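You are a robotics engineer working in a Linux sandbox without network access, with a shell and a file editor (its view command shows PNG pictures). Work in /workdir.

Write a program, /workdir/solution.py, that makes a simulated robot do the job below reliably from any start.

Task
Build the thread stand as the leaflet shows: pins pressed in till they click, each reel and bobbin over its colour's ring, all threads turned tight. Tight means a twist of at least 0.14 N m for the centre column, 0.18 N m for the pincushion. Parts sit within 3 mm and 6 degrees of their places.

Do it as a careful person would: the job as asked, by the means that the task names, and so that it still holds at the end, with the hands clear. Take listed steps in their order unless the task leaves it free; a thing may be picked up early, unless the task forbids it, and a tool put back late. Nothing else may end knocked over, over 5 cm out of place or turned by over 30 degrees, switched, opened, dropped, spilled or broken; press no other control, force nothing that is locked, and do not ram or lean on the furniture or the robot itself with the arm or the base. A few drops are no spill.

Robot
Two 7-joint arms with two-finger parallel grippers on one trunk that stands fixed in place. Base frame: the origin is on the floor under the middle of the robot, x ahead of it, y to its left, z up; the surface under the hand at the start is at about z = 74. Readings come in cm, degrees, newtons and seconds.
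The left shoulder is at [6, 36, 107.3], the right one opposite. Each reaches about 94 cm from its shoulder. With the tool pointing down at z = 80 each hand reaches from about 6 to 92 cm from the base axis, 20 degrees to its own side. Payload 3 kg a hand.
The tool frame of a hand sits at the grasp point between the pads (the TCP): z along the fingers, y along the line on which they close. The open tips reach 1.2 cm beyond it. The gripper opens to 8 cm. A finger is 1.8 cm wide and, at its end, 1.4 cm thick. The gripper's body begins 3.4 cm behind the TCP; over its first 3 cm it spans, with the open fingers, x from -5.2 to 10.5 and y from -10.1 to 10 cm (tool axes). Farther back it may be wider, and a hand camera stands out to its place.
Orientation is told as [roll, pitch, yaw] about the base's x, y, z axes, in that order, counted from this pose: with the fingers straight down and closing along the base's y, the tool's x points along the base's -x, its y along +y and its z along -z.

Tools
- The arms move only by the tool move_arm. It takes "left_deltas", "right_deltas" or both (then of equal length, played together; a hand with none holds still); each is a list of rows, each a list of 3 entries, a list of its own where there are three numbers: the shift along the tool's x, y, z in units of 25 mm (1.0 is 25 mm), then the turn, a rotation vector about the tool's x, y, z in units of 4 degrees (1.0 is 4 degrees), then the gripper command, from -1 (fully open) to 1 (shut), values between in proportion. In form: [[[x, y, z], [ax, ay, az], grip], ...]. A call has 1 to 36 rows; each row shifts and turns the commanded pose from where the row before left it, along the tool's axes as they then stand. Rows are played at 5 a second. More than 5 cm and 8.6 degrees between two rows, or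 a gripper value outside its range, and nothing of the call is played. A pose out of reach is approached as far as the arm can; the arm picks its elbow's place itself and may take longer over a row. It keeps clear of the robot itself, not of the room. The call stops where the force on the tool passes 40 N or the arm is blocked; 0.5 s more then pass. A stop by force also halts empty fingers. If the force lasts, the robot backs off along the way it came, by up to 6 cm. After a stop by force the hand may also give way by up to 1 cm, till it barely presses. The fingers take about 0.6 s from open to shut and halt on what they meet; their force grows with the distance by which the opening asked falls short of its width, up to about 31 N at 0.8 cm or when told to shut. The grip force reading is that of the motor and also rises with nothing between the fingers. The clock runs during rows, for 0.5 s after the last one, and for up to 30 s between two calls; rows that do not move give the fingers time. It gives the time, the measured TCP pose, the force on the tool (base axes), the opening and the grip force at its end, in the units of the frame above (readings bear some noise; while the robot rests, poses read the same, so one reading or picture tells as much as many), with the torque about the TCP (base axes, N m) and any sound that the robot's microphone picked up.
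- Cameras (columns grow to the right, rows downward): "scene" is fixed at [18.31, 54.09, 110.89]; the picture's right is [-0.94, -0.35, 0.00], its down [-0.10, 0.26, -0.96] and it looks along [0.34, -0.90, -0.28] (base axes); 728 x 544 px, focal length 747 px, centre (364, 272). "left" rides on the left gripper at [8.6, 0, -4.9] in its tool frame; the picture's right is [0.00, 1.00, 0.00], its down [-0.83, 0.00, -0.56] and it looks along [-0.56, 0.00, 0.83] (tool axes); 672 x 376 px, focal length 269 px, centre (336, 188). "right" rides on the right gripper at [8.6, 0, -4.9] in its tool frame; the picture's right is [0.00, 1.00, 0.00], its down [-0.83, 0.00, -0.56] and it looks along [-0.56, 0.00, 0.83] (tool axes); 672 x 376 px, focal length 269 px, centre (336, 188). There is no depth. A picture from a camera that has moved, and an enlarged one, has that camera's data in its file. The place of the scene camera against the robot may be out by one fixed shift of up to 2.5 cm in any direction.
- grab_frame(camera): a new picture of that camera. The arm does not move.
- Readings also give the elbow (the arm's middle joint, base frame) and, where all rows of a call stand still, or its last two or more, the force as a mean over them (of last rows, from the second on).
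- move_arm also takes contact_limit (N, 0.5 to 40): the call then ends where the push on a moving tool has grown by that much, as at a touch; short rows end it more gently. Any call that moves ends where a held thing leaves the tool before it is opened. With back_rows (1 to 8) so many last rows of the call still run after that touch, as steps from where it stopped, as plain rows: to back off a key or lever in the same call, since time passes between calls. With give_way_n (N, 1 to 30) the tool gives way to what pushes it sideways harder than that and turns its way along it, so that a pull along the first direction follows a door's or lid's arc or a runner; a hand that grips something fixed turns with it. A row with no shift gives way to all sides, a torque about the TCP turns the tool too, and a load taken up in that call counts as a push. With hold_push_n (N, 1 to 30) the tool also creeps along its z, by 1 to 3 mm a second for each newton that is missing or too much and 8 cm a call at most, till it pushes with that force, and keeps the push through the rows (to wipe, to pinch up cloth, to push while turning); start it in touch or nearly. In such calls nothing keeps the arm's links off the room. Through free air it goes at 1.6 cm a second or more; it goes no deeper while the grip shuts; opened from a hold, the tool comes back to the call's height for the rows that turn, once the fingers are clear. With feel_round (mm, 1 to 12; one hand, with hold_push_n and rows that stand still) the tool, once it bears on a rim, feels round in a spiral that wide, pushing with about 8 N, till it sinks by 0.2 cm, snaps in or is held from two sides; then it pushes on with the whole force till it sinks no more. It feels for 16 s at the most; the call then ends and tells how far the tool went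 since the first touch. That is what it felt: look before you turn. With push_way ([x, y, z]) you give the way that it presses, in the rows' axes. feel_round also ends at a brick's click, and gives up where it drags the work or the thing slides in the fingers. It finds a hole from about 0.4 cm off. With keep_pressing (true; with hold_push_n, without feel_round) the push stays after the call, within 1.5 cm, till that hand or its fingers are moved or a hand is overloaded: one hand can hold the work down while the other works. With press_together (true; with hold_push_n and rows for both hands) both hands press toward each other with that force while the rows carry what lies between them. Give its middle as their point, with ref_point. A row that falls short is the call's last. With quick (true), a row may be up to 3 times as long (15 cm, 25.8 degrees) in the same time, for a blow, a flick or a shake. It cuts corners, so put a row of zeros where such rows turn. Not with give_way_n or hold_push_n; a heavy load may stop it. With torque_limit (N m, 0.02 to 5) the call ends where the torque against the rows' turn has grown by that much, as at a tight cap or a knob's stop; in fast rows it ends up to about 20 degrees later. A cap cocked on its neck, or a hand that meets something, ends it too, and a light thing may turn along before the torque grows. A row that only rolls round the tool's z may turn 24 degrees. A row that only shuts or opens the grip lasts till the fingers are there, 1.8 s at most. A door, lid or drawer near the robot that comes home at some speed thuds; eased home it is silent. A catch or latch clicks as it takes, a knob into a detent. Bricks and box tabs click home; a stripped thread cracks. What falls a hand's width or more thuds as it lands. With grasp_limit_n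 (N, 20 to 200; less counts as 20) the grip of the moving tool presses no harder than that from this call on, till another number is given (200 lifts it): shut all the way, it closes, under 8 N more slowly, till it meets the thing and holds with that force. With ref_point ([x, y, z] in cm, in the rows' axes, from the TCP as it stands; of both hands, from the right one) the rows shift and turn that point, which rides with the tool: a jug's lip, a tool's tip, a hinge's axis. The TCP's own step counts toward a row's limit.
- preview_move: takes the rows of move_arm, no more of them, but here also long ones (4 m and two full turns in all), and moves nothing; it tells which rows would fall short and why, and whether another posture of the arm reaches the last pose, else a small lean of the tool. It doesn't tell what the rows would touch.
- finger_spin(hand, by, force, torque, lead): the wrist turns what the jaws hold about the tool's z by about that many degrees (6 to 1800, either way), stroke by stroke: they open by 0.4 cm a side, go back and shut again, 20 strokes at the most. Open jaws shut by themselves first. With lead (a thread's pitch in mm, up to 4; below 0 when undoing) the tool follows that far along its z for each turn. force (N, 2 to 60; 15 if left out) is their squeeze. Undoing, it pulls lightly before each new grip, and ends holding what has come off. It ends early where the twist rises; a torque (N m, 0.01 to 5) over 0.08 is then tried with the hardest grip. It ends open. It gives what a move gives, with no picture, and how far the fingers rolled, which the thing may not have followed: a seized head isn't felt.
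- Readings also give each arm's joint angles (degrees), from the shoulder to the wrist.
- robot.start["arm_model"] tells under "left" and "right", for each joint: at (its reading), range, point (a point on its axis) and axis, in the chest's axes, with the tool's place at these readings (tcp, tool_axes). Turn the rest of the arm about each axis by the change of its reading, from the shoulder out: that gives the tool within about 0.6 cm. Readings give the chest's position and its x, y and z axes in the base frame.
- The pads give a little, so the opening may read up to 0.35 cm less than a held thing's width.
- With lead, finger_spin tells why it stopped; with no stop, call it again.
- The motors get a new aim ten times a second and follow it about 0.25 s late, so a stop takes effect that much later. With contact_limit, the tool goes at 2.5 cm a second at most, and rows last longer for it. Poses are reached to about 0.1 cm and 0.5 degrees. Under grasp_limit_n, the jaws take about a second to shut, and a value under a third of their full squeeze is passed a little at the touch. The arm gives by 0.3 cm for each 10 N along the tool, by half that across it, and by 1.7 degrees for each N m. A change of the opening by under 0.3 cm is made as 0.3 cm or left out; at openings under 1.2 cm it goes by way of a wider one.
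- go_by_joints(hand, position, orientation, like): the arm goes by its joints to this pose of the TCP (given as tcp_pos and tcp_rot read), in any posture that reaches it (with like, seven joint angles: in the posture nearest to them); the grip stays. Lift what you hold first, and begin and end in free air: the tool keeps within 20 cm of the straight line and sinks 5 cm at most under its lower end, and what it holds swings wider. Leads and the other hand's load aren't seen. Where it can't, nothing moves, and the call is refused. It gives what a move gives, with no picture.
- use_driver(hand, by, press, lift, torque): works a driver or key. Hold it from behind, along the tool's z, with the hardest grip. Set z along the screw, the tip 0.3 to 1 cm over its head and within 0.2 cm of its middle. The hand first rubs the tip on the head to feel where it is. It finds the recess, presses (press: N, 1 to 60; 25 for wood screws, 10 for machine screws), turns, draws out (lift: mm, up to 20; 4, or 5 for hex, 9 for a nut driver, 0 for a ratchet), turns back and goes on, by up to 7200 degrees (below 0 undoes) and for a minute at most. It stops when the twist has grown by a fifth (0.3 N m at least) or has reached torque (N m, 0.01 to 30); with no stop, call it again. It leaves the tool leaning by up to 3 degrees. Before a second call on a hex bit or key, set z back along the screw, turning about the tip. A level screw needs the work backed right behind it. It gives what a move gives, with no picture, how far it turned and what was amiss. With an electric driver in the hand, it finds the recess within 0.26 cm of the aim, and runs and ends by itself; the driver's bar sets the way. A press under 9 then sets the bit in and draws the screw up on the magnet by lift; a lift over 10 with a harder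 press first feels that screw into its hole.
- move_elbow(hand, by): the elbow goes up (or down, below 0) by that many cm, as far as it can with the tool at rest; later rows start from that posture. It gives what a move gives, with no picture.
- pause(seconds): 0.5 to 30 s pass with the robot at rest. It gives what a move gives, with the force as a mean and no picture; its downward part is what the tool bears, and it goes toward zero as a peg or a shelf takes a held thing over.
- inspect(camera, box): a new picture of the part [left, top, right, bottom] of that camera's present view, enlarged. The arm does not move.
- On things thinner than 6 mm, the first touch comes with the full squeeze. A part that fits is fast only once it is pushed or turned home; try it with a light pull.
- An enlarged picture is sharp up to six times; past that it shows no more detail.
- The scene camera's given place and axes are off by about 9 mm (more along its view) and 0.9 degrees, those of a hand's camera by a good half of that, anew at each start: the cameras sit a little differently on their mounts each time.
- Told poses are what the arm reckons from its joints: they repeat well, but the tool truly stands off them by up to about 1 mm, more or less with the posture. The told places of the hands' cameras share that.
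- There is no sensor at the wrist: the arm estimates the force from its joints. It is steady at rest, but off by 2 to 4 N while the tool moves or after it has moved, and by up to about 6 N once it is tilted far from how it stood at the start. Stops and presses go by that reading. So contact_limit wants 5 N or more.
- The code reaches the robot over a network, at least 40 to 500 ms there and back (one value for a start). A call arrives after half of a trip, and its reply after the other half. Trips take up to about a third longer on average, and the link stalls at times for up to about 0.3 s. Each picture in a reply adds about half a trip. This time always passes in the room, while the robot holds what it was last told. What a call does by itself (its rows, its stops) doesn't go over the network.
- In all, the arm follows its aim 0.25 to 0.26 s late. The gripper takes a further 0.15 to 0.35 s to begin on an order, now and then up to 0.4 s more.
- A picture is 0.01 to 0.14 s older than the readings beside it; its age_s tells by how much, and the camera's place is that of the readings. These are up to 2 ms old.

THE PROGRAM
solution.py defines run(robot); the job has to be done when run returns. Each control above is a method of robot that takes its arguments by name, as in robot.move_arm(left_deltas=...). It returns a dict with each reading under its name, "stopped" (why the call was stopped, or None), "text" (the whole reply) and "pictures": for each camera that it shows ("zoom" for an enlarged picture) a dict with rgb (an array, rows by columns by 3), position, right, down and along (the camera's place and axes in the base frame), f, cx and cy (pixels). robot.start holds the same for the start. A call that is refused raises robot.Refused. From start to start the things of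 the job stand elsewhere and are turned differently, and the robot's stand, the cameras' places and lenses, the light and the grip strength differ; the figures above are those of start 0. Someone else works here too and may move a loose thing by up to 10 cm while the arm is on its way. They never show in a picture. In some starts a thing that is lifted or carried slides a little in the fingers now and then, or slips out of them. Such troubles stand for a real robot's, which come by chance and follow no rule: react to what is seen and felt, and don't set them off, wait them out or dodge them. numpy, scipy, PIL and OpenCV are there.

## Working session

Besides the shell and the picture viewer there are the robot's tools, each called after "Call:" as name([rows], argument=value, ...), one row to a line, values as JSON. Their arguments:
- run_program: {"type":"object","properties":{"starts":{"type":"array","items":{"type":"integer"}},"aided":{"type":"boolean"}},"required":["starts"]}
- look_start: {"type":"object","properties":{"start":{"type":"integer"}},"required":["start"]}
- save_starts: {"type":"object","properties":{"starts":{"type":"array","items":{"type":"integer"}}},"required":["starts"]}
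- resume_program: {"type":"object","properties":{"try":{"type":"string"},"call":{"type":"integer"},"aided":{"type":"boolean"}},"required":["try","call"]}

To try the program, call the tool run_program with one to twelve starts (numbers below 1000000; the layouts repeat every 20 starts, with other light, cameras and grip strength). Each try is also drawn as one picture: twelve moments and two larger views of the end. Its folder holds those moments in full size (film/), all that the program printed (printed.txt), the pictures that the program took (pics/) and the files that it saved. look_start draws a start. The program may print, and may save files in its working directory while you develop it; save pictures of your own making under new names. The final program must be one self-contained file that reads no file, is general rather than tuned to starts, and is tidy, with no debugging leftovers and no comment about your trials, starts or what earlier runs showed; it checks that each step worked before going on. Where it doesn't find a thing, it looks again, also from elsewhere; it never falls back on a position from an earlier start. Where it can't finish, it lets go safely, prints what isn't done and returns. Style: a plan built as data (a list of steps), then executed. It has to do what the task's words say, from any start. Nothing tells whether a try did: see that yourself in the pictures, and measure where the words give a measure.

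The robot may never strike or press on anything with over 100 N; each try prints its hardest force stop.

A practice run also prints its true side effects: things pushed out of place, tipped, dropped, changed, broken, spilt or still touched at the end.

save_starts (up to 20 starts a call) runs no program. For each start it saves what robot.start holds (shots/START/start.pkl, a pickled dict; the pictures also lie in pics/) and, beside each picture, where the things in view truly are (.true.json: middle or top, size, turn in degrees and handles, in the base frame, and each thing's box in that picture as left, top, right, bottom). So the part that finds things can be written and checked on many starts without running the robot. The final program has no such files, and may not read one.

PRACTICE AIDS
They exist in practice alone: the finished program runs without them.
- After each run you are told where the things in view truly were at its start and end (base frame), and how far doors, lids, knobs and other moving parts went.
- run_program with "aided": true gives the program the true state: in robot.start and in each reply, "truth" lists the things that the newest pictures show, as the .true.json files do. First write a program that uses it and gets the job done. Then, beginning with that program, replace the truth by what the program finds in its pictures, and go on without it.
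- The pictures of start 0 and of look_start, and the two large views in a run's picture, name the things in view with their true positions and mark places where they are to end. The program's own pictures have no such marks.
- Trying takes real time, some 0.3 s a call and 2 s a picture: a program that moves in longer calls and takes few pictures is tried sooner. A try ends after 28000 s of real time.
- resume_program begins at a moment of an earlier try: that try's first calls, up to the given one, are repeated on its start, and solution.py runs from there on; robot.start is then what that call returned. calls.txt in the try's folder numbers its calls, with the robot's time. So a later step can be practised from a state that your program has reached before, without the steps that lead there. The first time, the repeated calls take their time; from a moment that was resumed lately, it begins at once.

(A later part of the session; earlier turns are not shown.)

```bash
cd /workdir && cat src/10_shapes.py
```

```text
"""Builds the thread stand: column, pins, reels, bobbins, thimble, dish and pincushion.

Lengths are in cm and angles in degrees. Every part is found by fitting its known shape to the
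pictures of a hand camera, which is first calibrated on the rings of the stand's base. Grips and
paths are planned against what was found. PLAN, near the end, lists the leaflet's steps.
"""
from collections import Counter, namedtuple
from dataclasses import dataclass, replace
from functools import cache, reduce
from itertools import chain, cycle, islice, product

import cv2
import numpy as np
from scipy.ndimage import map_coordinates
from scipy.optimize import least_squares
from scipy.spatial import Delaunay, cKDTree
from scipy.spatial.transform import Rotation

TABLE = 74.0
UP = np.array([0.0, 0.0, 1.0])
LEVEL = np.array([1.0, 1.0, 0.0])


class Trouble(Exception):
    """Something did not work out as planned; it may be worth another try."""


class Slipped(Trouble):
    """A part is no longer between the fingers; it is given as it was last held."""

    def __init__(self, part):
        super().__init__(f"the {part.name} slipped out of the fingers")
        self.part = part


# ---------------------------------------------------------------- geometry

def length(vector):
    return np.linalg.norm(vector, axis=-1)


def unit(vector):
    return vector / (length(vector)[..., None] + 1e-12)


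def dot(first, second):
    return (first * second).sum(-1)


def spin(rotation_vector):
    return Rotation.from_rotvec(np.radians(rotation_vector)).as_matrix()


def spin_of(rotation):
    return np.degrees(Rotation.from_matrix(np.array(rotation)).as_rotvec())


def turn(axis, degrees):
    """The rotation (or a stack of them) about the x, y or z axis."""
    return spin(np.asarray(degrees, float)[..., None] * np.eye(3)["xyz".index(axis)])


def angle_between(first, second):
    return np.degrees(np.arccos(np.clip(dot(unit(first), unit(second)), -1, 1)))


def angle_about(axis, first, second):
    return np.degrees(np.arctan2(dot(axis, np.cross(first, second)), dot(first, second)))


def bearing(vector):
    return np.degrees(np.arctan2(vector[..., 1], vector[..., 0]))


def wrapped(degrees, middle=0):
    return (degrees - middle + 180) % 360 - 180 + middle


def ramp(value, low, high):
    return np.clip((value - low) / (high - low), 0, 1)


def spread(low, high, spacing):
    return np.linspace(low, high, int(np.ceil((high - low) / spacing)) + 1)


def lattice(*axes):
    return np.stack(np.meshgrid(*axes, indexing="ij"), -1).reshape(-1, len(axes))


def circle(radius, height, count):
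    angles = (np.arange(count) + 0.5) * 2 * np.pi / count
    return np.stack([radius * np.cos(angles), radius * np.sin(angles), np.full(count, float(height))], 1)


def box_skin(box, spacing):
    """Points on the sides and the top of a box, given as its ranges in x, y and z."""
    points = lattice(*(spread(low, high, spacing) for low, high in box))
    low, high = np.array(box).T
    return points[np.isclose(points, high).any(1) | np.isclose(points[:, :2], low[:2]).any(1)]


class Pose:
    """A place with an orientation, or a whole array of them."""

    def __init__(self, origin=(0, 0, 0), frame=np.eye(3)):
        origin, frame = np.asarray(origin, float), np.asarray(frame, float)
        count = np.broadcast_shapes(origin.shape[:-1], frame.shape[:-2])
        self.origin, self.frame = np.broadcast_to(origin, count + (3,)), np.broadcast_to(frame, count + (3, 3))
        self.axis, self.height = self.frame[..., 2], self.origin[..., 2]

    def __len__(self):
        return len(self.origin)

    def __getitem__(self, index):
        return Pose(self.origin[index], self.frame[index])

    def __matmul__(self, other):
        return Pose(self.at(other.origin), self.frame @ other.frame)

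    def at(self, local):
        return self.origin + np.einsum("...ij,...j->...i", self.frame, local)

    def inverse(self):
        back = self.frame.swapaxes(-1, -2)
        return Pose(-np.einsum("...ij,...j->...i", back, self.origin), back)

    def shifted(self, by):
        return Pose(self.origin + by, self.frame)

    def raised(self, by):
        return self.shifted(np.asarray(by)[..., None] * UP)

    def turned(self, rotation, about):
        return Pose(about, rotation) @ self.shifted(-about)


def standing(pose):
    return pose.axis[..., 2] > 0.95


def following(pose, old, new):
    """The pose, moved along with the foot and the axis of a round part from its old pose to the new one."""
    rotation = spin(unit(np.cross(old.axis, new.axis)) * angle_between(old.axis, new.axis))
    return pose.turned(rotation, old.origin).shifted(new.origin - old.origin)


def joined(poses):
    poses = list(poses)
    return Pose(np.concatenate([pose.origin.reshape(-1, 3) for pose in poses]),
                np.concatenate([pose.frame.reshape(-1, 3, 3) for pose in poses]))


# ---------------------------------------------------------------- shapes

# What a camera sees of a shape: points on its edges, and spots on faces of a known colour.
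Marks = namedtuple("Marks", "points tangents weights spots colours")


class Solid:
    """A shape that is known by points on its surface, about that spacing apart."""

    def __init__(self, skin, spacing):
        self.skin, self.spacing = skin, spacing
        self.middle = (skin.min(0) + skin.max(0)) / 2
        self.size = length(skin - self.middle).max()


class Turned(Solid):
    """A solid of revolution about z, standing on z = 0.

    The outline runs up the outside as (radius, height, whether the face that follows has the colour).
    """

    def __init__(self, colour, outline, reversible=False):
        self.colour, self.reversible = colour, reversible
        self.corners, self.painted = np.array(outline, float)[:, :2], np.array(outline)[:, 2] > 0
        self.radius, self.height = self.corners.max(0)
        self.hub_height = self.corners[self.corners[:, 0] < 1, 1].max()
        sides = np.roll(self.corners, -1, 0) - self.corners
        self.normals = unit(sides[:, ::-1] * [1, -1])
        section = np.zeros((int(self.height * 50) + 4, int(self.radius * 50) + 4), np.uint8)
        cv2.fillPoly(section, [np.round(self.corners * 50 + [0, 1]).astype(np.int32)], 1)
        self.section, self.known = cv2.erode(section, np.ones((3, 3), np.uint8)), {}
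        skin = np.vstack([circle(r, z, 4 * int(r * 3) + 4) for start, side in zip(self.corners, sides)
                          for r, z in start + np.outer(spread(0, length(side), 0.5), unit(side))])
        super().__init__(skin[np.unique(np.round(skin / 0.25), axis=0, return_index=True)[1]], 0.55)
        self.middle = self.height / 2 * UP
        leans = turn("y", np.arange(80, 100, 0.5))
        self.lying = leans[((self.skin.mean(0) - self.skin) @ leans[:, 2].T).max(0).argmin()]
        foot_radius = self.corners[self.corners[:, 1] == 0, 0].max()
        self.tipping_angle = np.degrees(np.arctan2(foot_radius, self.skin[:, 2].mean()))

    def hides(self, points, eye):
        """Whether the solid itself stands between its points and the eye."""
        rays = points[:, None] + unit(eye - points)[:, None] * np.arange(0.08, 2 * self.size, 0.06)[:, None]
        rows = np.clip(np.round(rays[..., 2] * 50 + 1), 0, len(self.section) - 1)
        columns = np.clip(np.round(length(rays[..., :2]) * 50), 0, self.section.shape[1] - 1)
        return self.section[rows.astype(int), columns.astype(int)].any(1)

    def facing(self, face, points, eye):
        return dot(self.normals[face, 0] * unit(points * LEVEL) + self.normals[face, 1] * UP, unit(eye - points))

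    def edges(self, eye, spacing):
        """Rims and side lines as seen from an eye in the x-z plane, each as points, tangents and weights."""
        for face, (start, end) in enumerate(zip(self.corners, np.roll(self.corners, -1, 0))):
            if start[0] > 0:
                rim = circle(*start, int(2 * np.pi * start[0] / spacing) + 6)
                before, after = self.facing(face - 1, rim, eye) > 0, self.facing(face, rim, eye) > 0
                crease = 0.4 * (self.normals[face - 1] @ self.normals[face] < 0.75)
                inner = 1.0 if self.painted[face - 1] != self.painted[face] else crease
                yield rim, unit(np.cross(UP, rim)), np.where(before != after, 1.0, (before & after) * inner)
            outward, upward = self.normals[face]
            grazing = (start[0] * outward - upward * (eye[2] - start[1])) / (outward * eye[0] + 1e-9)
            count = int(length(end - start) / spacing + 0.5)
            if abs(grazing) < 1 and start[0] + end[0] > 0 and count:
                stations = start + np.outer((np.arange(count) + 0.5) / count, end - start)
                for sign in (1, -1):
                    plane = np.array([[grazing, sign * np.sqrt(1 - grazing ** 2), 0], UP])
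                    yield stations @ plane, np.tile(unit((end - start) @ plane), (count, 1)), np.ones(count)

    def spots(self, eye):
        """A dozen points, spread evenly over what the eye sees of the coloured faces."""
        places, areas = [np.zeros((0, 3))], [np.zeros(0)]
        for face in np.flatnonzero(self.painted):
            start, end = self.corners[face], self.corners[(face + 1) % len(self.corners)]
            count = int(length(end - start) / 0.6) + 1
            for station in start + np.outer((np.arange(count) + 0.5) / count, end - start):
                places.append(circle(*station, 23))
                cosine = self.facing(face, places[-1], eye)
                areas.append(station[0] * length(end - start) / count * cosine * (cosine > 0.3))
        places = np.vstack(places)
        total = np.cumsum(np.concatenate(areas) * ~self.hides(places, eye))
        return places[np.searchsorted(total, (np.arange(12) + 0.5) / 12 * total[-1])] if total.any() else places[:0]

    def marks_from(self, eye, spacing):
        points, tangents, weights = map(np.concatenate, zip(*self.edges(eye, spacing)))
        keep = np.flatnonzero(weights)
        keep, spots = keep[~self.hides(points[keep], eye)], self.spots(eye)
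        return Marks(points[keep], tangents[keep], weights[keep], spots, np.full(len(spots), self.colour, object))

    def marks(self, pose, eye, spacing):
        """The marks that the eye sees at this pose, in the pose's own axes."""
        eye = pose.inverse().at(eye)
        back = turn("z", -bearing(eye))
        marks = self.marks_from(back @ eye, spacing)
        return marks._replace(points=marks.points @ back, tangents=marks.tangents @ back, spots=marks.spots @ back)

    def grouped_marks(self, poses, eye):
        """For many poses: (indices, frames, marks) for each group that is seen from about the same side."""
        eyes = poses.inverse().at(eye) - self.middle
        frames = poses.frame @ turn("z", bearing(eyes))
        codes = (np.minimum(angle_between(eyes, UP), 179) // 7.5
                 + 100 * np.round(2 * np.log2(np.maximum(length(eyes), 2 * self.size)))).astype(int)
        for code in np.unique(codes):
            if code not in self.known:
                offset = turn("y", (code % 100 + 0.5) * 7.5) @ UP * 2 ** (code // 100 / 2)
                spacing = max(0.2, 0.18 * np.sqrt(self.radius * self.size))
                self.known[code] = self.marks_from(self.middle + offset, spacing)
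            members = np.flatnonzero(codes == code)
            yield members, frames[members], self.known[code]


class Board(Solid):
    """A shape that is found by the flat pattern on its face."""

    def __init__(self, strokes, spots, skin, spacing):
        super().__init__(skin, spacing)
        points = np.vstack([stroke[1:-1] for stroke in strokes])
        tangents = np.vstack([unit(stroke[2:] - stroke[:-2]) for stroke in strokes])
        places, colours = zip(*spots)
        self.pattern = Marks(points, tangents, np.ones(len(points)), np.array(places, float), np.array(colours, object))

    def marks(self, pose, eye, spacing):
        return self.pattern

    def grouped_marks(self, poses, eye):
        yield np.arange(len(poses)), poses.frame, self.pattern


def line(start, end, spacing):
    return np.linspace(start, end, int(length(np.subtract(end, start)) / spacing) + 3)


def loop(centre, radius, count):
    return (np.array(centre) + circle(radius, 0, count))[np.arange(-1, count + 1) % count]


def reel_shape(colour):
    outline = [(0.43, 0, 0), (0.87, 0, 1), (1.36, 0, 0), (1.6, 0, 0), (1.6, 0.3, 0), (1.54, 0.3, 1),
               (1.54, 3.9, 0), (1.6, 3.9, 0), (1.6, 4.2, 0), (1.36, 4.2, 1), (0.87, 4.2, 0), (0.43, 4.2, 0)]
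    return Turned(colour, outline, reversible=True)


def bobbin_shape(colour):
    outline = [(0.41, 0, 0), (0.57, 0, 1), (0.9, 0, 0), (1.05, 0, 0), (1.05, 0.08, 0), (0.98, 0.08, 1),
               (0.98, 1.1, 0), (1.05, 1.1, 0), (1.05, 1.18, 0), (0.9, 1.18, 1), (0.57, 1.18, 0), (0.41, 1.18, 0)]
    return Turned(colour, outline, reversible=True)


COLUMN = Turned("wood", [(0, 1, 0), (0.45, 1, 0), (0.45, 0, 1), (1.6, 0, 1), (1.6, 0.8, 1), (1.2, 1.5, 1), (1.2, 7, 1),
                         (1.6, 7.7, 1), (1.6, 8.5, 1), (0.4, 8.5, 0), (0.4, 10.05, 0), (0.3, 10.2, 0), (0, 10.2, 0)])
PIN = Turned("grey", [(0, 0, 0), (0.2, 0, 0), (0.25, 0.06, 0), (0.25, 1, 0), (0.8, 1, 0), (0.8, 1.3, 1),
                      (0.25, 1.3, 1), (0.25, 7.2, 0), (0.08, 7.6, 0), (0, 7.6, 0)])
THIMBLE = Turned("brass", [(0, 2, 0), (0.6, 1.8, 0), (0.76, 0, 1), (0.9, 0, 1), (0.9, 0.12, 1), (0.75, 1.7, 1),
                           (0.5, 2.14, 1), (0, 2.14, 0)])
DISH = Turned("walnut", [(0.46, 0, 1), (4.4, 0, 1), (4.8, 0.45, 1), (4.8, 1.8, 1), (4.4, 1.8, 1), (4.4, 0.8, 1),
                         (4.0, 0.5, 1), (0.46, 0.5, 0)])
CUSHION = Turned("pink", [(0, 1, 0), (0.45, 1, 0), (0.45, 0, 0), (1.4, 0, 0), (1.4, 1.6, 0), (2.1, 2, 0), (2.1, 3.1, 0),
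                          (1.9, 3.1, 1), (2.05, 3.7, 1), (1.8, 4.4, 1), (1.15, 4.9, 1), (0, 5, 0)])
STUD = Turned(None, [(0, 0, 0), (0.4, 0, 0), (0.4, 1.25, 0), (0.3, 1.4, 0), (0, 1.4, 0)])
PEG = Turned("wood", [(0, 0, 1), (0.58, 0, 1), (0.58, 1.1, 1), (0.4, 1.5, 1), (0, 1.5, 0)])

# Places on the base and on the pin rack, in their own frames, whose origins lie on the table.
DECK = 2.2
RINGS = {"green": (6.2, -3.6), "blue": (6.2, 3.6), "yellow": (-6.2, 3.6), "red": (-6.2, -3.6)}
CENTRE, PEG_PLACE = (0, 0), (0, -4.7)
RACK_TOP = 1.6
RACK_HOLES = [(0, y) for y in (-7.5, -2.5, 2.5, 7.5)]
PIN_FOOT = 1.0


def base_shape():
    strokes = [loop((*place, DECK), *edge) for place in RINGS.values() for edge in ((2.15, 41), (1.19, 23))]
    spots = [(spot + (*place, 0), colour) for colour, place in RINGS.items() for spot in circle(1.7, DECK, 4)]
    skin = box_skin(((-9.5, 9.5), (-6.6, 6.6), (0, DECK)), 0.8)
    corners = skin - np.clip(skin, (-7.5, -4.6, 0), (7.5, 4.6, DECK))
    return Board(strokes, spots, skin - unit(corners) * np.maximum(length(corners) - 2, 0)[:, None], 0.8)


def rack_shape():
    strokes = [loop((*hole, RACK_TOP + 0.3), 0.8, 11) for hole in RACK_HOLES]
    strokes += [line((x, -9.4, RACK_TOP), (x, 9.4, RACK_TOP), 0.8) for x in (-1.5, 1.5)]
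    strokes += [line((-1.4, y, RACK_TOP), (1.4, y, RACK_TOP), 0.4) for y in (-9.5, 9.5)]
    spots = [((x, y, RACK_TOP), "wood") for x in (-0.9, 0.9) for y in (-9, -5, 0, 5, 9)]
    return Board(strokes, spots, box_skin(((-1.5, 1.5), (-9.5, 9.5), (0, RACK_TOP)), 0.8), 0.8)


def leaflet_shape():
    """The leaning leaflet; its origin is under the middle of its lower edge, and x points behind it."""
    def at(across, up):
        return np.array([up * np.sin(np.radians(30)), across, up * np.cos(np.radians(30))])

    strokes = [line(at(-20.5, up), at(20.5, up), 1.2) for up in (0.8, 1.6, 10.3, 19)]
    strokes += [line(at(across, 1.6), at(across, 20), 0.8) for across in (-21, -20, 0, 20, 21)]
    strokes += [line(at(across, 2.5), at(across, 8.2), 0.5) for across in (-14.8, -5)]
    spots = [(at(across, up), "grey") for across in (-18, -2, 2, 18) for up in (2.5, 7)]
    spots += [(at(across, 5.3), "walnut") for across in (-14, -13, -7, -6)]
    return Board(strokes, spots, np.array([at(*place) for place in lattice(spread(-21, 21, 1), spread(0, 30.5, 1))]), 1)


BASE, RACK, LEAFLET = base_shape(), rack_shape(), leaflet_shape()

# The next job on the bench begins beyond the rack's left end: flat things first, then tall ones.
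KEEP_OUT = [((-18, 6), (17.5, 28), (0, 2.6)), ((-18, 8), (28, 45), (0, 16)), ((24, 40), (18, 45), (0, 27))]
NEXT_JOB = Solid(np.vstack([box_skin(box, 1.5) for box in KEEP_OUT]), 1.5)


@dataclass(frozen=True, eq=False)
class Thing:
    """A shape at a pose; the pose is None while the thing's whereabouts are unknown."""
    name: str
    shape: Solid
    pose: Pose = None

    @property
    def centre(self):
        return self.pose.at(self.shape.middle)

    @property
    def skin(self):
        return self.pose.at(self.shape.skin)

    def posed(self, pose):
        return replace(self, pose=pose)
```

```bash
cd /workdir && cat src/20_vision.py; cat dev/ed.py; cat dev/t97.py
```

```text
# ---------------------------------------------------------------- pictures

# Colour: middle and half width of its hues, and the range of its saturation.
PAINT = {"red": (4, 11, 0.42, 1), "yellow": (48, 9, 0.52, 1), "green": (118, 42, 0.24, 1),
         "blue": (230, 25, 0.22, 1), "pink": (334, 18, 0.33, 1), "brass": (38, 7, 0.70, 1),
         "wood": (34, 8, 0.36, 0.70), "walnut": (19, 8, 0.40, 0.85), "grey": (0, 180, 0, 0.27)}
TABLE_TINT = np.array([1.13, 1.0, 0.76])

# How well a pose matches the pictures, in its edges and in its colours, and how much of it they show.
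# Edges count in full only where ENOUGH of them are shown.
Match = namedtuple("Match", "edges colour shown")
ENOUGH = 0.7


class Picture:
    """One picture with its camera, corrected by the mount's error (a shift and a turn in camera axes)."""

    def __init__(self, shot, mount, balance, fingers):
        self.raw, self.fingers = np.asarray(shot["rgb"], np.uint8), fingers
        self.size = np.array(self.raw.shape[1::-1])
        axes = np.column_stack([shot["right"], shot["down"], shot["along"]])
        self.told = Pose(shot["position"], Rotation.from_matrix(axes).as_matrix())
        self.focal, self.centre = shot["f"], np.array([shot["cx"], shot["cy"]]) - 0.5
        self.remount(mount)
        self.rebalance(balance)
        self.cover([])

    def remount(self, mount):
        camera = self.told @ Pose(mount[:3], spin(mount[3:]))
        self.eye, self.axes = camera.origin, camera.frame

    def rebalance(self, balance):
        self.rgb, self.cache = cv2.GaussianBlur(self.raw * np.float32(balance), (0, 0), 0.7), {}

    def project(self, points):
        local = (points - self.eye) @ self.axes
        return self.centre + self.focal * local[..., :2] / np.maximum(local[..., 2:], 0.5), local[..., 2]

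    def cover(self, things):
        """Notes, at half size, how far off the surfaces are that hide whatever lies behind them."""
        self.layers, self.nearest = {None: np.full(self.size[::-1] // 2 + 1, np.inf, np.float32)}, {}
        for thing in [*things, self.fingers]:
            pixels, depths = self.project(thing.skin)
            widths = thing.shape.spacing * self.focal / np.maximum(depths, 2)
            near = (depths > 2) & (np.abs(pixels - self.size / 2) < self.size / 2 + widths[:, None] / 2).all(1)
            if near.any():
                layer = self.layers[None].copy()
                columns, rows = (np.clip(pixels[near], 0, self.size) / 2).astype(int).T
                np.minimum.at(layer, (rows, columns), depths[near] + thing.shape.spacing)
                width = int(np.percentile(widths[near], 90) / 4) * 2 + 3
                self.layers[thing.name] = cv2.erode(layer, np.ones((width, width), np.uint8))

    def cells(self, pixels, depths, name):
        """The flat indices of these pixels, and whether a point of the named thing can be seen there."""
        if name not in self.nearest:
            nearest = np.min([layer for key, layer in self.layers.items() if key != name], 0)
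            self.nearest = {name: nearest.repeat(2, 0).repeat(2, 1)[:self.size[1], :self.size[0]].ravel()}
        across, down = pixels[..., 0], pixels[..., 1]
        inside = (across > 2) & (down > 2) & (across < self.size[0] - 3) & (down < self.size[1] - 3) & (depths > 1)
        index = ((down + 0.5).astype(np.int32) * int(self.size[0]) + (across + 0.5).astype(np.int32)) * inside
        return index, inside & (depths < self.nearest[name][index])

    def shows(self, points, name):
        return self.cells(*self.project(points), name)[1]

    def likeness(self, colour):
        """How much each pixel looks like the colour, from 0 to 1."""
        if colour not in self.cache:
            hue, saturation, value = cv2.split(cv2.cvtColor(self.rgb / 255, cv2.COLOR_RGB2HSV))
            middle, width, low, high = PAINT[colour]
            alike = (ramp(np.abs(wrapped(hue - middle)), width + 6, width) * ramp(value, 0.03, 0.08)
                     * ramp(saturation, low - 0.12, low) * ramp(saturation, high + 0.12, high))
            self.cache[colour] = np.float16(alike).ravel()
        return self.cache[colour]

    def grain(self, blur):
        """The direction of the edge at each pixel as a doubled angle; its length tells how clear the edge is."""
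        level = round(2 * np.log2(max(blur, 0.7)))
        if level not in self.cache:
            sigma = 2 ** (level / 2)
            red, green, blue = cv2.split(np.log(cv2.GaussianBlur(self.rgb, (0, 0), 0.5 * sigma) + 20))
            channels = cv2.merge([(red + green + blue) / 3, 2 * (red - green), 1.5 * (green - blue)])
            across, down = (cv2.Scharr(channels, -1, *order, scale=1 / 32) for order in ((1, 0), (0, 1)))
            xx, yy, xy = (cv2.GaussianBlur(dot(a, b), (0, 0), 0.8 * sigma)
                          for a, b in ((across, across), (down, down), (across, down)))
            energy = xx + yy + 4 * np.median(xx + yy) + (0.012 / sigma) ** 2
            self.cache[level] = np.float16([(yy - xx) / energy, -2 * xy / energy]).reshape(2, -1)
        return self.cache[level]

    def nearest_edges(self, pixels, normals, reach):
        """For each pixel, the offset along its normal to the strongest edge within reach, and how clear that is."""
        offsets = np.arange(-np.ceil(reach) - 1.5, np.ceil(reach) + 1.6, 0.5)
        places = pixels[:, None] + normals[:, None] * offsets[:, None]
        tangents = (normals[:, ::-1] * [1, -1])[:, None]
        profile = np.mean([[map_coordinates(channel, (places + side * tangents).T[::-1], order=1, mode="nearest")
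                            for channel in cv2.split(self.rgb)] for side in (-1, 0, 1)], 0).T
        strength, offsets = length(profile[:, 4:] - profile[:, :-4]), offsets[3:-3]
        left, peak, right = strength[:, :-2], strength[:, 1:-1], strength[:, 2:]
        worth = peak * ((peak >= left) & (peak > right)) / (1 + (offsets / reach) ** 2)
        best = np.arange(len(pixels)), worth.argmax(1)
        shift = 0.25 * (left[best] - right[best]) / np.minimum(left[best] - 2 * peak[best] + right[best], -1e-6)
        return offsets[best[1]] + np.clip(shift, -0.5, 0.5), ramp(worth[best], 2, 12)


def rate(thing, poses, pictures, coarseness, most=400):
    """The Match of the thing at each pose, using at most so many of its edge points."""
    shape, sums = thing.shape, np.zeros((4, len(poses)))
    centres = poses.at(shape.middle)
    for picture in pictures:
        pixels, depths = picture.project(centres)
        margin = picture.focal * shape.size / np.maximum(depths[:, None], 1)
        near = np.flatnonzero((depths > 3) & ((pixels > -margin) & (pixels < picture.size + margin)).all(1))
        if len(near):
            cosine, sine = np.float32(picture.grain(0.35 * coarseness * picture.focal / np.median(depths[near])))
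        for first in range(0, len(near), 200000 // most):
            chunk = near[first:first + 200000 // most]
            for members, frames, marks in shape.grouped_marks(poses[chunk], picture.eye):
                rows, some = chunk[members], slice(None, None, len(marks.points) // most + 1)
                into = np.float32(frames.swapaxes(1, 2) @ picture.axes)
                start = np.float32((poses.origin[rows] - picture.eye) @ picture.axes)[:, None]
                local = np.float32(np.vstack([marks.spots, marks.points[some]])) @ into + start
                flat = local[..., :2] / np.maximum(local[..., 2:], 0.5)
                pixels = np.float32(picture.centre) + picture.focal * flat
                index, seen = picture.cells(pixels, local[..., 2], thing.name)
                count = len(marks.spots)
                for spot, colour in enumerate(marks.colours):
                    sums[0, rows] += picture.likeness(colour)[index[:, spot]] * seen[:, spot] / count
                    sums[1, rows] += seen[:, spot] / count
                index, seen, tangents = index[:, count:], seen[:, count:], np.float32(marks.tangents[some]) @ into
                dx, dy = np.moveaxis(tangents[..., :2] - flat[:, count:] * tangents[..., 2:], -1, 0)
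                agree = ((dx * dx - dy * dy) * cosine[index] + 2 * dx * dy * sine[index]) / (dx * dx + dy * dy + 1e-6)
                weights = marks.weights[some] / marks.weights[some].sum()
                sums[2, rows] += (agree * seen) @ weights
                sums[3, rows] += seen @ weights
    if shape is PIN:
        sums[:2, standing(poses)] = 0  # Upright steel mirrors the table, so its colour tells nothing.
    if shape is CUSHION:
        sums[:2, poses.axis[:, 2] < -0.95] = 0  # On its head, it has its cloth in the shade.
    if shape is DISH:
        sums[0] = 0.5 * (sums[0] + sums[1])  # Its varnish may mirror a lamp.
    painted, spotted, agreeing, shown = sums
    enough = min(ENOUGH * len(pictures) ** 0.7, 2)
    return Match(agreeing / np.maximum(shown, enough), (painted + 0.05) / (spotted + 0.05), shown)


def judge(thing, pictures):
    return Match(*(value[0] for value in rate(thing, thing.pose[None], pictures, 0.1)))


def merit(match):
    return match.edges * (0.3 + 0.7 * match.colour)


def edge_misses(thing, picture, reach):
    """Pairs the thing's edges with those in the picture; gives a function that measures the misses at any pose."""
    scale = picture.focal / max(length(thing.centre - picture.eye), 4)
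    marks = thing.shape.marks(thing.pose, picture.eye, np.clip(4 / scale, 0.08, 0.3))
    seen = picture.shows(thing.pose.at(marks.points), thing.name)
    points = marks.points[seen]
    pixels = picture.project(thing.pose.at(points))[0]
    tangents = picture.project(thing.pose.at(points + 0.01 * marks.tangents[seen]))[0] - pixels
    normals, reach = unit(tangents[:, ::-1] * [1, -1]), max(1.5, reach * scale)
    offsets, clear = picture.nearest_edges(pixels, normals, reach)
    goals, weights = pixels + normals * offsets[:, None], np.sqrt(clear * marks.weights[seen])

    def misses(pose):
        miss = dot(picture.project(pose.at(points))[0] - goals, normals) / max(0.5, 0.3 * reach)
        return weights * np.sign(miss) * np.sqrt(np.log1p(miss * miss))

    return misses


def ways(along, about=(0, 0, 0)):
    """The motions, along and about the room's axes, that a fit may make; each is as large as is to be expected."""
    rows = np.diag(np.concatenate([along, about]).astype(float))
    return rows[rows.any(1)]


def nudge(thing, motion):
    """The pose that shifts the thing, and turns it about its centre, by this motion."""
    return Pose(thing.centre + motion[:3], spin(motion[3:])) @ Pose(-thing.centre)


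def fit(thing, pictures, freedom, reaches=(0.25, 0.12, 0.06), riders=()):
    """The thing, moved in the ways of its freedom till its edges and its riders' lie on those in the pictures."""
    amounts = np.zeros(len(freedom))
    for reach in reaches:
        motion = nudge(thing, amounts @ freedom)
        pairs = [(member.pose, edge_misses(member.posed(motion @ member.pose), picture, reach))
                 for member in (thing, *riders) for picture in pictures]

        def all_misses(trial):
            moved = nudge(thing, trial @ freedom)
            return np.concatenate([trial] + [misses(moved @ pose) for pose, misses in pairs])

        amounts = least_squares(all_misses, amounts, max_nfev=12).x
    return thing.posed(nudge(thing, amounts @ freedom) @ thing.pose)


def climb(thing, poses, pictures, coarseness, freedom):
    """The poses after a few steps each, in the ways of the freedom, towards a better match."""
    def stepped(motions):
        return poses.turned(spin(motions[..., 3:]), poses.at(thing.shape.middle)).shifted(motions[..., :3])

    for size in (0.7, 0.5, 0.3):
        steps = freedom * size * coarseness / freedom[:, :3].max()
        merits = np.array([merit(rate(thing, stepped(step), pictures, (0.4 + size) * coarseness, 100))
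                           for step in (0 * steps[0], *steps, *-steps)])
        ahead, behind = np.split(merits[1:] - merits[0], 2)
        amounts = (ahead - behind) / np.maximum(-2 * (ahead + behind), np.abs(ahead - behind) + 0.01)
        poses = stepped(amounts.T @ steps)
    return poses


def search(thing, batches, pictures, coarseness, freedom, finalists=4):
    """The thing at the best pose of all the batches, refined, with its merit; the poses lie a coarseness apart."""
    def best_of(poses, keep, blur, most):
        if len(poses) <= keep:
            return poses
        return poses[np.argsort(-merit(rate(thing, poses, pictures, blur * coarseness, most)))[:keep]]

    poses = joined(best_of(batch, 1500, 1.5, 12) for batch in batches)
    poses = best_of(best_of(poses, 3000, 1.3, 30), 200, 1, 100)
    if not len(poses):
        return thing, 0.0
    if len(freedom) > 4:
        poses, coarseness = climb(thing, poses, pictures, coarseness, freedom), 0.6 * coarseness
    merits, centres = merit(rate(thing, poses, pictures, coarseness)), poses.at(thing.shape.middle)
    results = [(thing, 0.0)]
    while len(results) <= finalists and merits.max() > max(0.1, 0.5 * max(score for _, score in results)):
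        best = merits.argmax()
        rough = thing.posed(poses[best])
        showing = [picture for picture in pictures if picture.shows(rough.skin, thing.name).any()]
        found = fit(rough, showing, freedom, (coarseness, 0.5 * coarseness, 0.2 * coarseness, 0.05))
        results.append((found, merit(judge(found, pictures))))
        alike = np.einsum("nij,ij->n", poses.frame, poses.frame[best]) > 2.6
        merits[alike & (length(centres - centres[best]) < max(2.5 * coarseness, 0.7))] = 0
    return max(results, key=lambda result: result[1])


def resting(shape, places, frames, floor):
    """Poses with each frame, and the shape's middle over each place, that rest on a floor of this height."""
    frames = np.reshape(frames, (-1, 3, 3))
    offsets = -(frames @ shape.middle)
    offsets[:, 2] = floor - (shape.skin @ frames[:, 2].T).min(0)
    origins = np.column_stack([places, np.zeros(len(places))])[:, None] + offsets
    return Pose(origins.reshape(-1, 3), np.tile(frames, (len(places), 1, 1)))


def around(centre, reach, spacing):
    places = lattice(*[spread(-reach, reach, spacing)] * 2)
    return centre[:2] + places[length(places) <= reach]


def shifts(reach, spacing):
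    """Level shifts of up to that reach, as poses."""
    return Pose(np.insert(around(np.zeros(3), reach, spacing), 2, 0, 1))


def calibrate(base, pictures):
    """The mount error of the camera that took these pictures of the base, and the base where it truly is."""
    rings = [(*place, DECK) for place in RINGS.values()]
    freedom = ways((2, 2, 0.02), (0, 0, 20))
    sightings = []
    for picture in pictures:
        poses = [resting(BASE, around(base.centre, 3.5, 0.4), base.pose.frame @ turn("z", [-4, 0, 4]), TABLE + rise)
                 for rise in (-1.4, -0.7, 0, 0.7, 1.4)]
        seen, score = search(base, poses, [picture], 0.5, ways((0.5, 0.5, 0.5), (0, 0, 5)), finalists=2)
        if score > 0.3:
            sightings.append((picture, picture.project(seen.pose.at(rings))[0]))
    if len(sightings) < 3:
        raise Trouble("too few pictures show the base's rings")

    def apply(trial):
        for picture in pictures:
            picture.remount(0.5 * trial[:6])
        return nudge(base, trial[6:] @ freedom) @ base.pose

    def ring_misses(trial):
        centres = apply(trial).at(rings)
        misses = [picture.project(centres)[0] - pixels for picture, pixels in sightings]
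        return np.append(trial, misses)

    values = least_squares(ring_misses, np.zeros(10), loss="soft_l1").x
    for reach in (0.25, 0.12, 0.06):
        moved = base.posed(apply(values))
        pairs = [edge_misses(moved, picture, reach) for picture, _ in sightings]

        def all_misses(trial):
            pose = apply(trial)
            return np.concatenate([trial] + [0.5 * misses(pose) for misses in pairs])

        values = least_squares(all_misses, values, max_nfev=20).x
    return 0.5 * values[:6], base.posed(apply(values))


def colour_balance(base, pictures):
    """The gains for red, green and blue that take the camera's cast out of the table round the base."""
    points = np.vstack([circle(radius, TABLE, 60) for radius in (13, 15, 17)]) + base.centre * LEVEL
    samples = []
    for picture in pictures:
        index, seen = picture.cells(*picture.project(points), "table")
        samples.append(picture.raw.reshape(-1, 3)[index[seen]] + 1.0)
    samples = np.vstack(samples)
    return np.clip(TABLE_TINT / np.median(samples / samples[:, 1:2], 0), 0.85, 1.18)


def sub(path, old, new, count=1):
    path='/workdir/src/'+{'S':'10_shapes','V':'20_vision','A':'30_arm','B':'40_bench','P':'50_planner','J':'60_job'}[path]+'.py' if len(path)==1 else path
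    s=open(path).read(); assert s.count(old)==count,(path,old,s.count(old)); open(path,'w').write(s.replace(old,new))
from t96 import *
def margins(b,pics,lat):
    out=[]
    for step in PLAN[5:14]:
        part=b[step.part]
        if part.pose is None: continue
        showing=[p for p in pics if judge(part,[p]).shown>0.5]
        if not showing: continue
        seen=fit(part,showing,ways((lat,lat,0.3)),(0.3,0.15,0.06))
        out.append((merit(judge(seen,showing)),length(seen.centre-part.centre),abs((seen.centre-part.centre)[2])))
    out=np.array(out); return np.array([out[:,0].min(),out[:,1].max(),out[:,2].max()])
def both(tag,b,pics):
    m0=margins(b,pics,0.05); p0=b['base'].pose.origin; ok=b.track_stand(*pics); b.cover(pics)
    print(tag,m0,'->',margins(b,pics,0.05),margins(b,pics,0.12),ok,b['base'].pose.origin-p0,flush=True)
if sys.argv[1]=='0': both('failed111',*failed111()[:2])
for run in sorted(glob.glob('/workdir/runs/04[0-7]_*/recs.pkl'))[int(sys.argv[1])::2]:
    run=run.split('/')[-2]; RR=recs(run); ks=sorted(RR)
    for i,k in enumerate(ks[:-2]):
        trio=[RR[q] for q in ks[i:i+3]]
        if i and RR[ks[i-1]]['tag'].startswith(('leave','line_up')) and all(r['tag'].startswith('look_at') and r['shot']['f']>300 for r in trio) and 'thimble' in trio[0]['riders']:
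            b=rec_bench(trio[0]); pics=[rec_pic(r) for r in trio]; b.cover(pics); both(f'{run} {k} {trio[0]["side"][0]}',b,pics)
```

```bash
cd /workdir && cat src/30_arm.py
```

```text
# ---------------------------------------------------------------- the arms

DOWN = turn("y", 180)
CAMERA = Pose((8.6, 0, -4.93), turn("y", -34.2) @ turn("z", 90))
UPPER_ARM, FOREARM, ELBOW_OFFSET, WRIST_OFFSET, HAND_LENGTH = 31.6, 38.4, 8.25, 8.8, 20.7

# The hand in the tool's axes, as ranges of x, |y| and z. A finger's y counts from its pad.
FINGER = [((-0.9, 0.9), (0, 1.6), (0.4, 1.2)), ((-0.9, 0.9), (0, 1.9), (-0.7, 0.4)), ((-1, 1), (0.2, 2.3), (-2, -0.7)),
          ((-1, 1), (0.5, 2.7), (-3.4, -2))]
BODY = [((-2.2, 2.2), (-10.3, 10.3), (-5, -3.3)), ((-2.8, 2.8), (-10.4, 10.4), (-10, -5)),
        ((-5.6, 0), (-1.8, 1.8), (-8.4, -4.2)), ((7.1, 11.4), (-1.6, 1.6), (-8.1, -4.4)),
        ((0, 9), (-1.2, 1.2), (-13, -6)), ((-6, 6), (-9.8, 9.8), (-17, -9.8)), ((-7, 7), (-7, 7), (-28, -17))]
PLENTY, FOREARM_ROOM = 2.5, 8.5
SAG = 1.3  # Room that is left under a load, in case it slides down in the fingers.
EMPTY = 0.06
THREAD_PITCH = 1.25  # mm


def finger_boxes(opening):
    return [(x, np.add(y, opening / 2), z) for x, y, z in FINGER]


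def fingers_at(tool, opening):
    skin = np.vstack([lattice(*(spread(low + 0.15, high - 0.15, 0.4) for low, high in box))
                      for box in finger_boxes(opening)])
    return Thing("fingers", Solid(np.vstack([skin, skin * [1, -1, 1]]), 0.45), tool)


def hand_frame(yaw, tilt):
    """Fingers down, turned by yaw; a tilt above zero swings the camera up over the fingers."""
    return turn("z", yaw) @ DOWN @ turn("y", tilt)


def upright(tools):
    return tools.axis[..., 2] < -0.9995


def yaw_of(tool):
    return bearing(tool.frame[..., 1]) - 90


def tilt_of(tool):
    return np.degrees(np.arctan2(tool.frame[..., 2, 0], -tool.frame[..., 2, 2]))


def lowest(tools, boxes):
    corners = np.array([corner for box in boxes for corner in product(*box)])
    return tools.height + (tools.frame[..., 2, :] @ np.vstack([corners, corners * [1, -1, 1]]).T).min(-1)


def hand_room(tools, opening, cloud, load=None):
    """How far the hand and its load stay from the table and from the cloud's points, at each tool pose."""
    room = np.minimum(lowest(tools, BODY) - TABLE, PLENTY)
    room[lowest(tools, finger_boxes(opening)) < TABLE + 0.1] = 0
    boxes = np.float32(finger_boxes(opening) + BODY)
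    for index in np.flatnonzero(room > 0):
        local = np.float32((cloud - tools.origin[index]) @ tools.frame[index])
        near = local[(np.abs(local - np.float32([2.5, 0, -10])) < np.float32([13, 13.5, 22])).all(1)]
        x, y, z = near[:, 0], np.abs(near[:, 1]), near[:, 2]
        for (x0, x1), (y0, y1), (z0, z1) in boxes:
            gaps = reduce(np.maximum, (x0 - x, x - x1, y0 - y, y - y1, z0 - z, z - z1))
            room[index] = gaps.min(initial=room[index])
        if load:
            inside = (local - load.pose.origin) @ load.pose.frame - load.shape.middle
            gaps = np.maximum(length(inside[:, :2]) - load.shape.radius, np.abs(inside[:, 2]) - load.shape.height / 2)
            room[index] = min(gaps.min(initial=room[index]), tools[index].at(load.skin)[:, 2].min() - TABLE)
    return room


def way(start, end, stride, swing=0):
    """Poses from start to end, a stride apart at most; the tool swings about the vertical on the way."""
    swing = wrapped(yaw_of(end) - yaw_of(start), swing)
    shift, rest = end.origin - start.origin, spin_of(start.frame.T @ turn("z", -swing) @ end.frame)
    count = int(max(length(shift), (abs(swing) + length(rest)) / 2.6) / stride) + 1
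    shares = np.arange(1, count + 1)[:, None] / count
    return Pose(start.origin + shares * shift, turn("z", shares[:, 0] * swing) @ start.frame @ spin(shares * rest))


def apart(first, second):
    """The distance and the angle between two poses."""
    return length(first.origin - second.origin), length(spin_of(first.frame.swapaxes(-1, -2) @ second.frame))


class Arm:
    """One arm with its gripper and camera. Its aim is the pose that was last commanded."""

    def __init__(self, robot, side):
        self.robot, self.side = robot, side
        model = robot.start["arm_model"][side]
        self.shoulder = np.add(robot.start["chest position"], model["point"][0])
        self.limits = np.array([(-150, 150), (-90, 90), (-90, 90), (37, 167), (-125, 125), (14, 165),
                                np.add(model["range"][6], (12, -12))])
        self.home, self.failures, self.bumps = Pose((44, 1.65 * self.shoulder[1], 120), DOWN), [], []
        lens = robot.start["pictures"][side]
        self.focal, self.view = lens["f"], 2 * np.array([lens["cx"], lens["cy"]])
        self.mount, self.balance = np.zeros(6), np.ones(3)
        self.opening, self.load = 8.0, None
        self.read(robot.start)
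        self.aim, self.lens = self.pose, self.pose.inverse().at(lens["position"])

    def read(self, reply):
        frame = Rotation.from_euler("xyz", reply[f"{self.side}_tcp_rot"], degrees=True).as_matrix() @ DOWN
        self.pose, self.width = Pose(reply[f"{self.side}_tcp_pos"], frame), reply[f"{self.side}_grip_width"]
        self.elbow_swing = abs(reply[f"{self.side}_joint angles"][2])

    def call(self, control, **arguments):
        try:
            reply = getattr(self.robot, control)(**arguments)
        except self.robot.Refused as refusal:
            self.aim = self.pose
            raise Trouble(f"the {self.side} arm refuses: {refusal}") from refusal
        self.read(reply)
        distance, angle = apart(self.pose, self.aim)
        by_rows = control == "move_arm" and "hold_push_n" not in arguments
        if reply["stopped"] or not by_rows or distance > 0.25 or angle > 1.2:
            self.aim = self.pose
        if self.load and (self.width < EMPTY or "left the tool" in (reply["stopped"] or "")):
            raise Slipped(self.unload())
        return reply

    def posture(self, tools):
        """The joint angles that reach each pose with the elbow up, and points along the forearm."""
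        flange, approach = tools.at((0, 0, -HAND_LENGTH)) - self.shoulder, tools.axis
        upper, lower = np.hypot(UPPER_ARM, ELBOW_OFFSET), np.hypot(FOREARM, ELBOW_OFFSET)
        upper_skew, lower_skew = np.arctan2(ELBOW_OFFSET, UPPER_ARM), np.arctan2(ELBOW_OFFSET, FOREARM)
        forearm = outward = unit(flange * LEVEL)
        for _ in range(10):
            guide = np.where(upright(tools)[..., None], outward, forearm)
            sideways = unit(guide - dot(guide, approach)[..., None] * approach)
            wrist = flange - WRIST_OFFSET * sideways
            bend = np.arccos(np.clip((dot(wrist, wrist) - upper ** 2 - lower ** 2) / (2 * upper * lower), -1, 1))
            lean = (np.radians(angle_between(wrist, UP)) - upper_skew
                    - np.arctan2(lower * np.sin(bend), upper + lower * np.cos(bend)))
            elbow = bend + upper_skew + lower_skew
            forearm = unit(wrist * LEVEL) * np.sin(lean + elbow)[..., None] + UP * np.cos(lean + elbow)[..., None]
        hinge = np.cross(sideways, approach)
        joints = [bearing(wrist), np.degrees(lean), 0 * lean, np.degrees(elbow),
                  angle_about(forearm, np.cross(UP, unit(wrist * LEVEL)), hinge), angle_about(hinge, forearm, approach),
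                  wrapped(angle_about(approach, hinge, tools.frame[..., 1]), self.limits[6].mean())]
        return np.stack(joints, -1), np.stack([self.shoulder + wrist - back * forearm for back in (0, 8, 16)], -2)

    def ease(self, tools, cloud):
        """By how many degrees the joints keep inside their limits; below zero if the forearm meets something."""
        joints, forearm = self.posture(tools)
        joints[..., 5] += 30 * upright(tools)  # An upright hand passes the straight wrist without a flip.
        margin = np.minimum(joints - self.limits[:, 0], self.limits[:, 1] - joints).min(-1)
        tall = cKDTree(cloud[cloud[:, 2] > forearm[..., 2].min(initial=np.inf) - FOREARM_ROOM], balanced_tree=False)
        gaps = np.minimum(tall.query(forearm, distance_upper_bound=10)[0], forearm[..., 2] - TABLE)
        return np.where(gaps.min(-1) > FOREARM_ROOM, margin, -90)

    def reluctance(self, tools):
        """Grows with each failure of this arm at about the same place, and faster if the hand was also turned alike."""
        total = np.zeros(len(tools))
        for failure in self.failures:
            total += (length((tools.origin - failure.origin) * LEVEL) < 2) * (1 + 2 * (apart(tools, failure)[1] < 25))
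        return total

    def play(self, poses, openings=None, **options):
        """Commands the poses, a row each; gives the last reply."""
        grips = 1 - np.broadcast_to(self.opening if openings is None else openings, len(poses)) / 4
        for first in range(0, len(poses), 36):
            rows = []
            for index in range(first, min(first + 36, len(poses))):
                step, self.aim = self.aim.inverse() @ poses[index], poses[index]
                rows.append([(step.origin / 2.5).tolist(), (spin_of(step.frame) / 4).tolist(), float(grips[index])])
            self.opening = 4 * (1 - rows[-1][2])
            reply = self.call("move_arm", **{f"{self.side}_deltas": rows}, **options)
            if reply["stopped"] or apart(self.pose, poses[index])[0] > 1.5:
                break
        return reply

    def held(self):
        """The load at its pose in the room."""
        return self.load.posed(self.pose @ self.load.pose)

    def unload(self):
        part, self.load = self.held(), None
        return part

    def rest(self, rows, **options):
        return self.play(joined([self.aim] * rows), **options)

    def grip(self, opening):
        self.opening = opening
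        self.rest(3)

    def glide(self, goal, stride=0.6, **options):
        """A short straight move that ends at rest."""
        return self.play(joined([way(self.aim, goal, stride), goal, goal]), **options)

    def rise(self, height):
        if self.aim.height < height:
            self.glide(self.aim.raised(height - self.aim.height), 2)

    def dip(self, goal):
        """Comes to the goal from a little above and beside it, so that the joints' friction always acts alike."""
        above = goal.shifted(0.5 * UP + 0.15 * unit(np.cross(UP, goal.origin - self.shoulder)))
        self.play(joined([way(self.aim, above, 0.6), above, goal, goal, goal]))

    def settle(self, goal, tolerance, point=(0, 0, 0)):
        """Takes out the miss between a point of the tool and its place at the goal."""
        for _ in range(3):
            miss = goal.at(point) - self.pose.at(point)
            if length(miss * [1, 1, 0.4]) < tolerance:
                break
            self.dip(self.aim.shifted(0.75 * miss))

    def sweep(self, start, end, stride):
        """A way on which the wrist goes round the shoulder, so that the joints stay between their end values."""
        ends = joined([start, end])
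        joints, wrists = self.posture(ends)[0], ends.at((0, 0, -HAND_LENGTH)) - self.shoulder
        poses = joined([start, way(start, end, stride / 8, np.diff(joints[:, 0] - joints[:, 6])[0])])
        radii, bearings = (np.linspace(*values, len(poses)) for values in (length(wrists * LEVEL), bearing(wrists)))
        wrists = self.shoulder + radii[:, None] * turn("z", bearings)[..., 0]
        poses = poses.shifted((wrists - poses.at((0, 0, -HAND_LENGTH))) * LEVEL)
        distances, angles = apart(poses[:-1], poses[1:])
        progress = np.cumsum(np.maximum(distances, angles / 2.6))
        marks = spread(0, progress[-1], stride)[1:-1]
        return joined([poses[1 + np.searchsorted(progress, marks)], end])

    def crossings(self, start, end, stride):
        """A sweep from start to end, and then one for which the hand is first set upright."""
        yield self.sweep(start, end, stride)
        first, second = (Pose(pose.origin - HAND_LENGTH * pose.axis * LEVEL, hand_frame(yaw_of(pose), 0))
                         for pose in (start, end))
        yield joined(self.sweep(*leg, stride) for leg in ((start, first), (first, second), (second, end)))

    def route(self, goal, cloud, opening):
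        """The lowest clear way up, across and down to the goal, as these three legs."""
        slack, widths = min(0, self.ease(self.aim, cloud)) - 6, {opening, self.opening}
        for height in min(self.aim.height, goal.height) + np.arange(0, 32, 1.2):
            start, end = (pose.raised(max(0, height - pose.height)) for pose in (self.aim, goal))
            up, down = way(self.aim, start, 1.2), way(end, goal, 1.2)
            for across in self.crossings(start, end, 1.5):
                level, poses = joined([start, across]), joined([up, across, down])
                level = joined([level, level.raised(-SAG)]) if self.load else level
                if (self.ease(poses, cloud).min() > slack and np.abs(np.diff(self.posture(poses)[0], axis=0)).max() < 40
                        and all(hand_room(level, width, cloud, self.load).min() > 0.9 for width in widths)):
                    return up, across[(len(across) - 1) % 2::2], down
        raise Trouble(f"the {self.side} arm finds no clear way")

    def travel(self, goal, cloud, opening=None):
        """Goes to the goal; the fingers change to the new opening once they are clear."""
        opening = self.opening if opening is None else opening
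        self.failures.append(goal)
        for _ in range(2):
            up, across, down = self.route(goal, cloud, opening)
            poses = joined([up, up[-1], across, across[-1], down, goal, goal, goal])
            reply = self.play(poses, np.where(np.arange(len(poses)) <= len(up), self.opening, opening))
            if reply["stopped"]:
                self.bumps.append(self.pose.origin)
                self.glide(self.aim.raised(2))
                raise Trouble(f"the {self.side} arm was stopped: {reply['stopped']}")
            if self.elbow_swing > 40:
                self.call("move_elbow", hand=self.side, by=30)
            distance, angle = apart(self.pose, goal)
            if distance < 0.5 and angle < 2.5 and self.elbow_swing < 75:
                self.failures.pop()
                return
            self.untangle()
        raise Trouble(f"the {self.side} arm falls short of its goal")

    def untangle(self):
        """Brings the joints back into the posture that the plans count on, high over the bench."""
        self.rise(100)
        outward = unit((self.aim.origin - self.shoulder) * LEVEL)
        goal = Pose(self.shoulder + 48 * outward, hand_frame(bearing(outward), 0))
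        self.call("go_by_joints", hand=self.side, position=goal.origin.tolist(),
                  orientation=[0, 0, float(bearing(outward))], like=self.posture(goal)[0].tolist())

    def screw(self, degrees, torque):
        """Turns what is between the fingers, following the thread; gives how far, and whether it met that torque."""
        rolled = 0
        for _ in range(int(np.ceil(abs(degrees) / 720))):
            reply = self.call("finger_spin", hand=self.side, by=float(np.copysign(720, degrees)), force=20,
                              torque=torque, lead=float(np.copysign(THREAD_PITCH, degrees)))
            rolled, self.opening = rolled + abs(reply["fingers rolled"]), self.width
            if reply["stopped"]:
                return rolled, "torque" in reply["stopped"]
        return rolled, False

    def picture(self, points=None):
        """A picture of the whole view, or enlarged round these points."""
        if points is None:
            shot = self.robot.grab_frame(camera=self.side)["pictures"][self.side]
        else:
            local = (self.pose @ CAMERA).inverse().at(points)
            pixels = self.view / 2 + self.focal * local[:, :2] / np.maximum(local[:, 2:], 2)
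            size = self.view * np.clip(((np.ptp(pixels, axis=0) + 40) / self.view).max(), 0.25, 1)
            corner = np.clip((pixels.min(0) + pixels.max(0) - size) / 2, 0, self.view - size)
            box = [int(value) for value in (*corner, *(corner + size))]
            shot = self.robot.inspect(camera=self.side, box=box)["pictures"]["zoom"]
        shot = dict(shot, position=self.pose.at(self.lens))
        return Picture(shot, self.mount, self.balance, fingers_at(self.pose, self.width))
```

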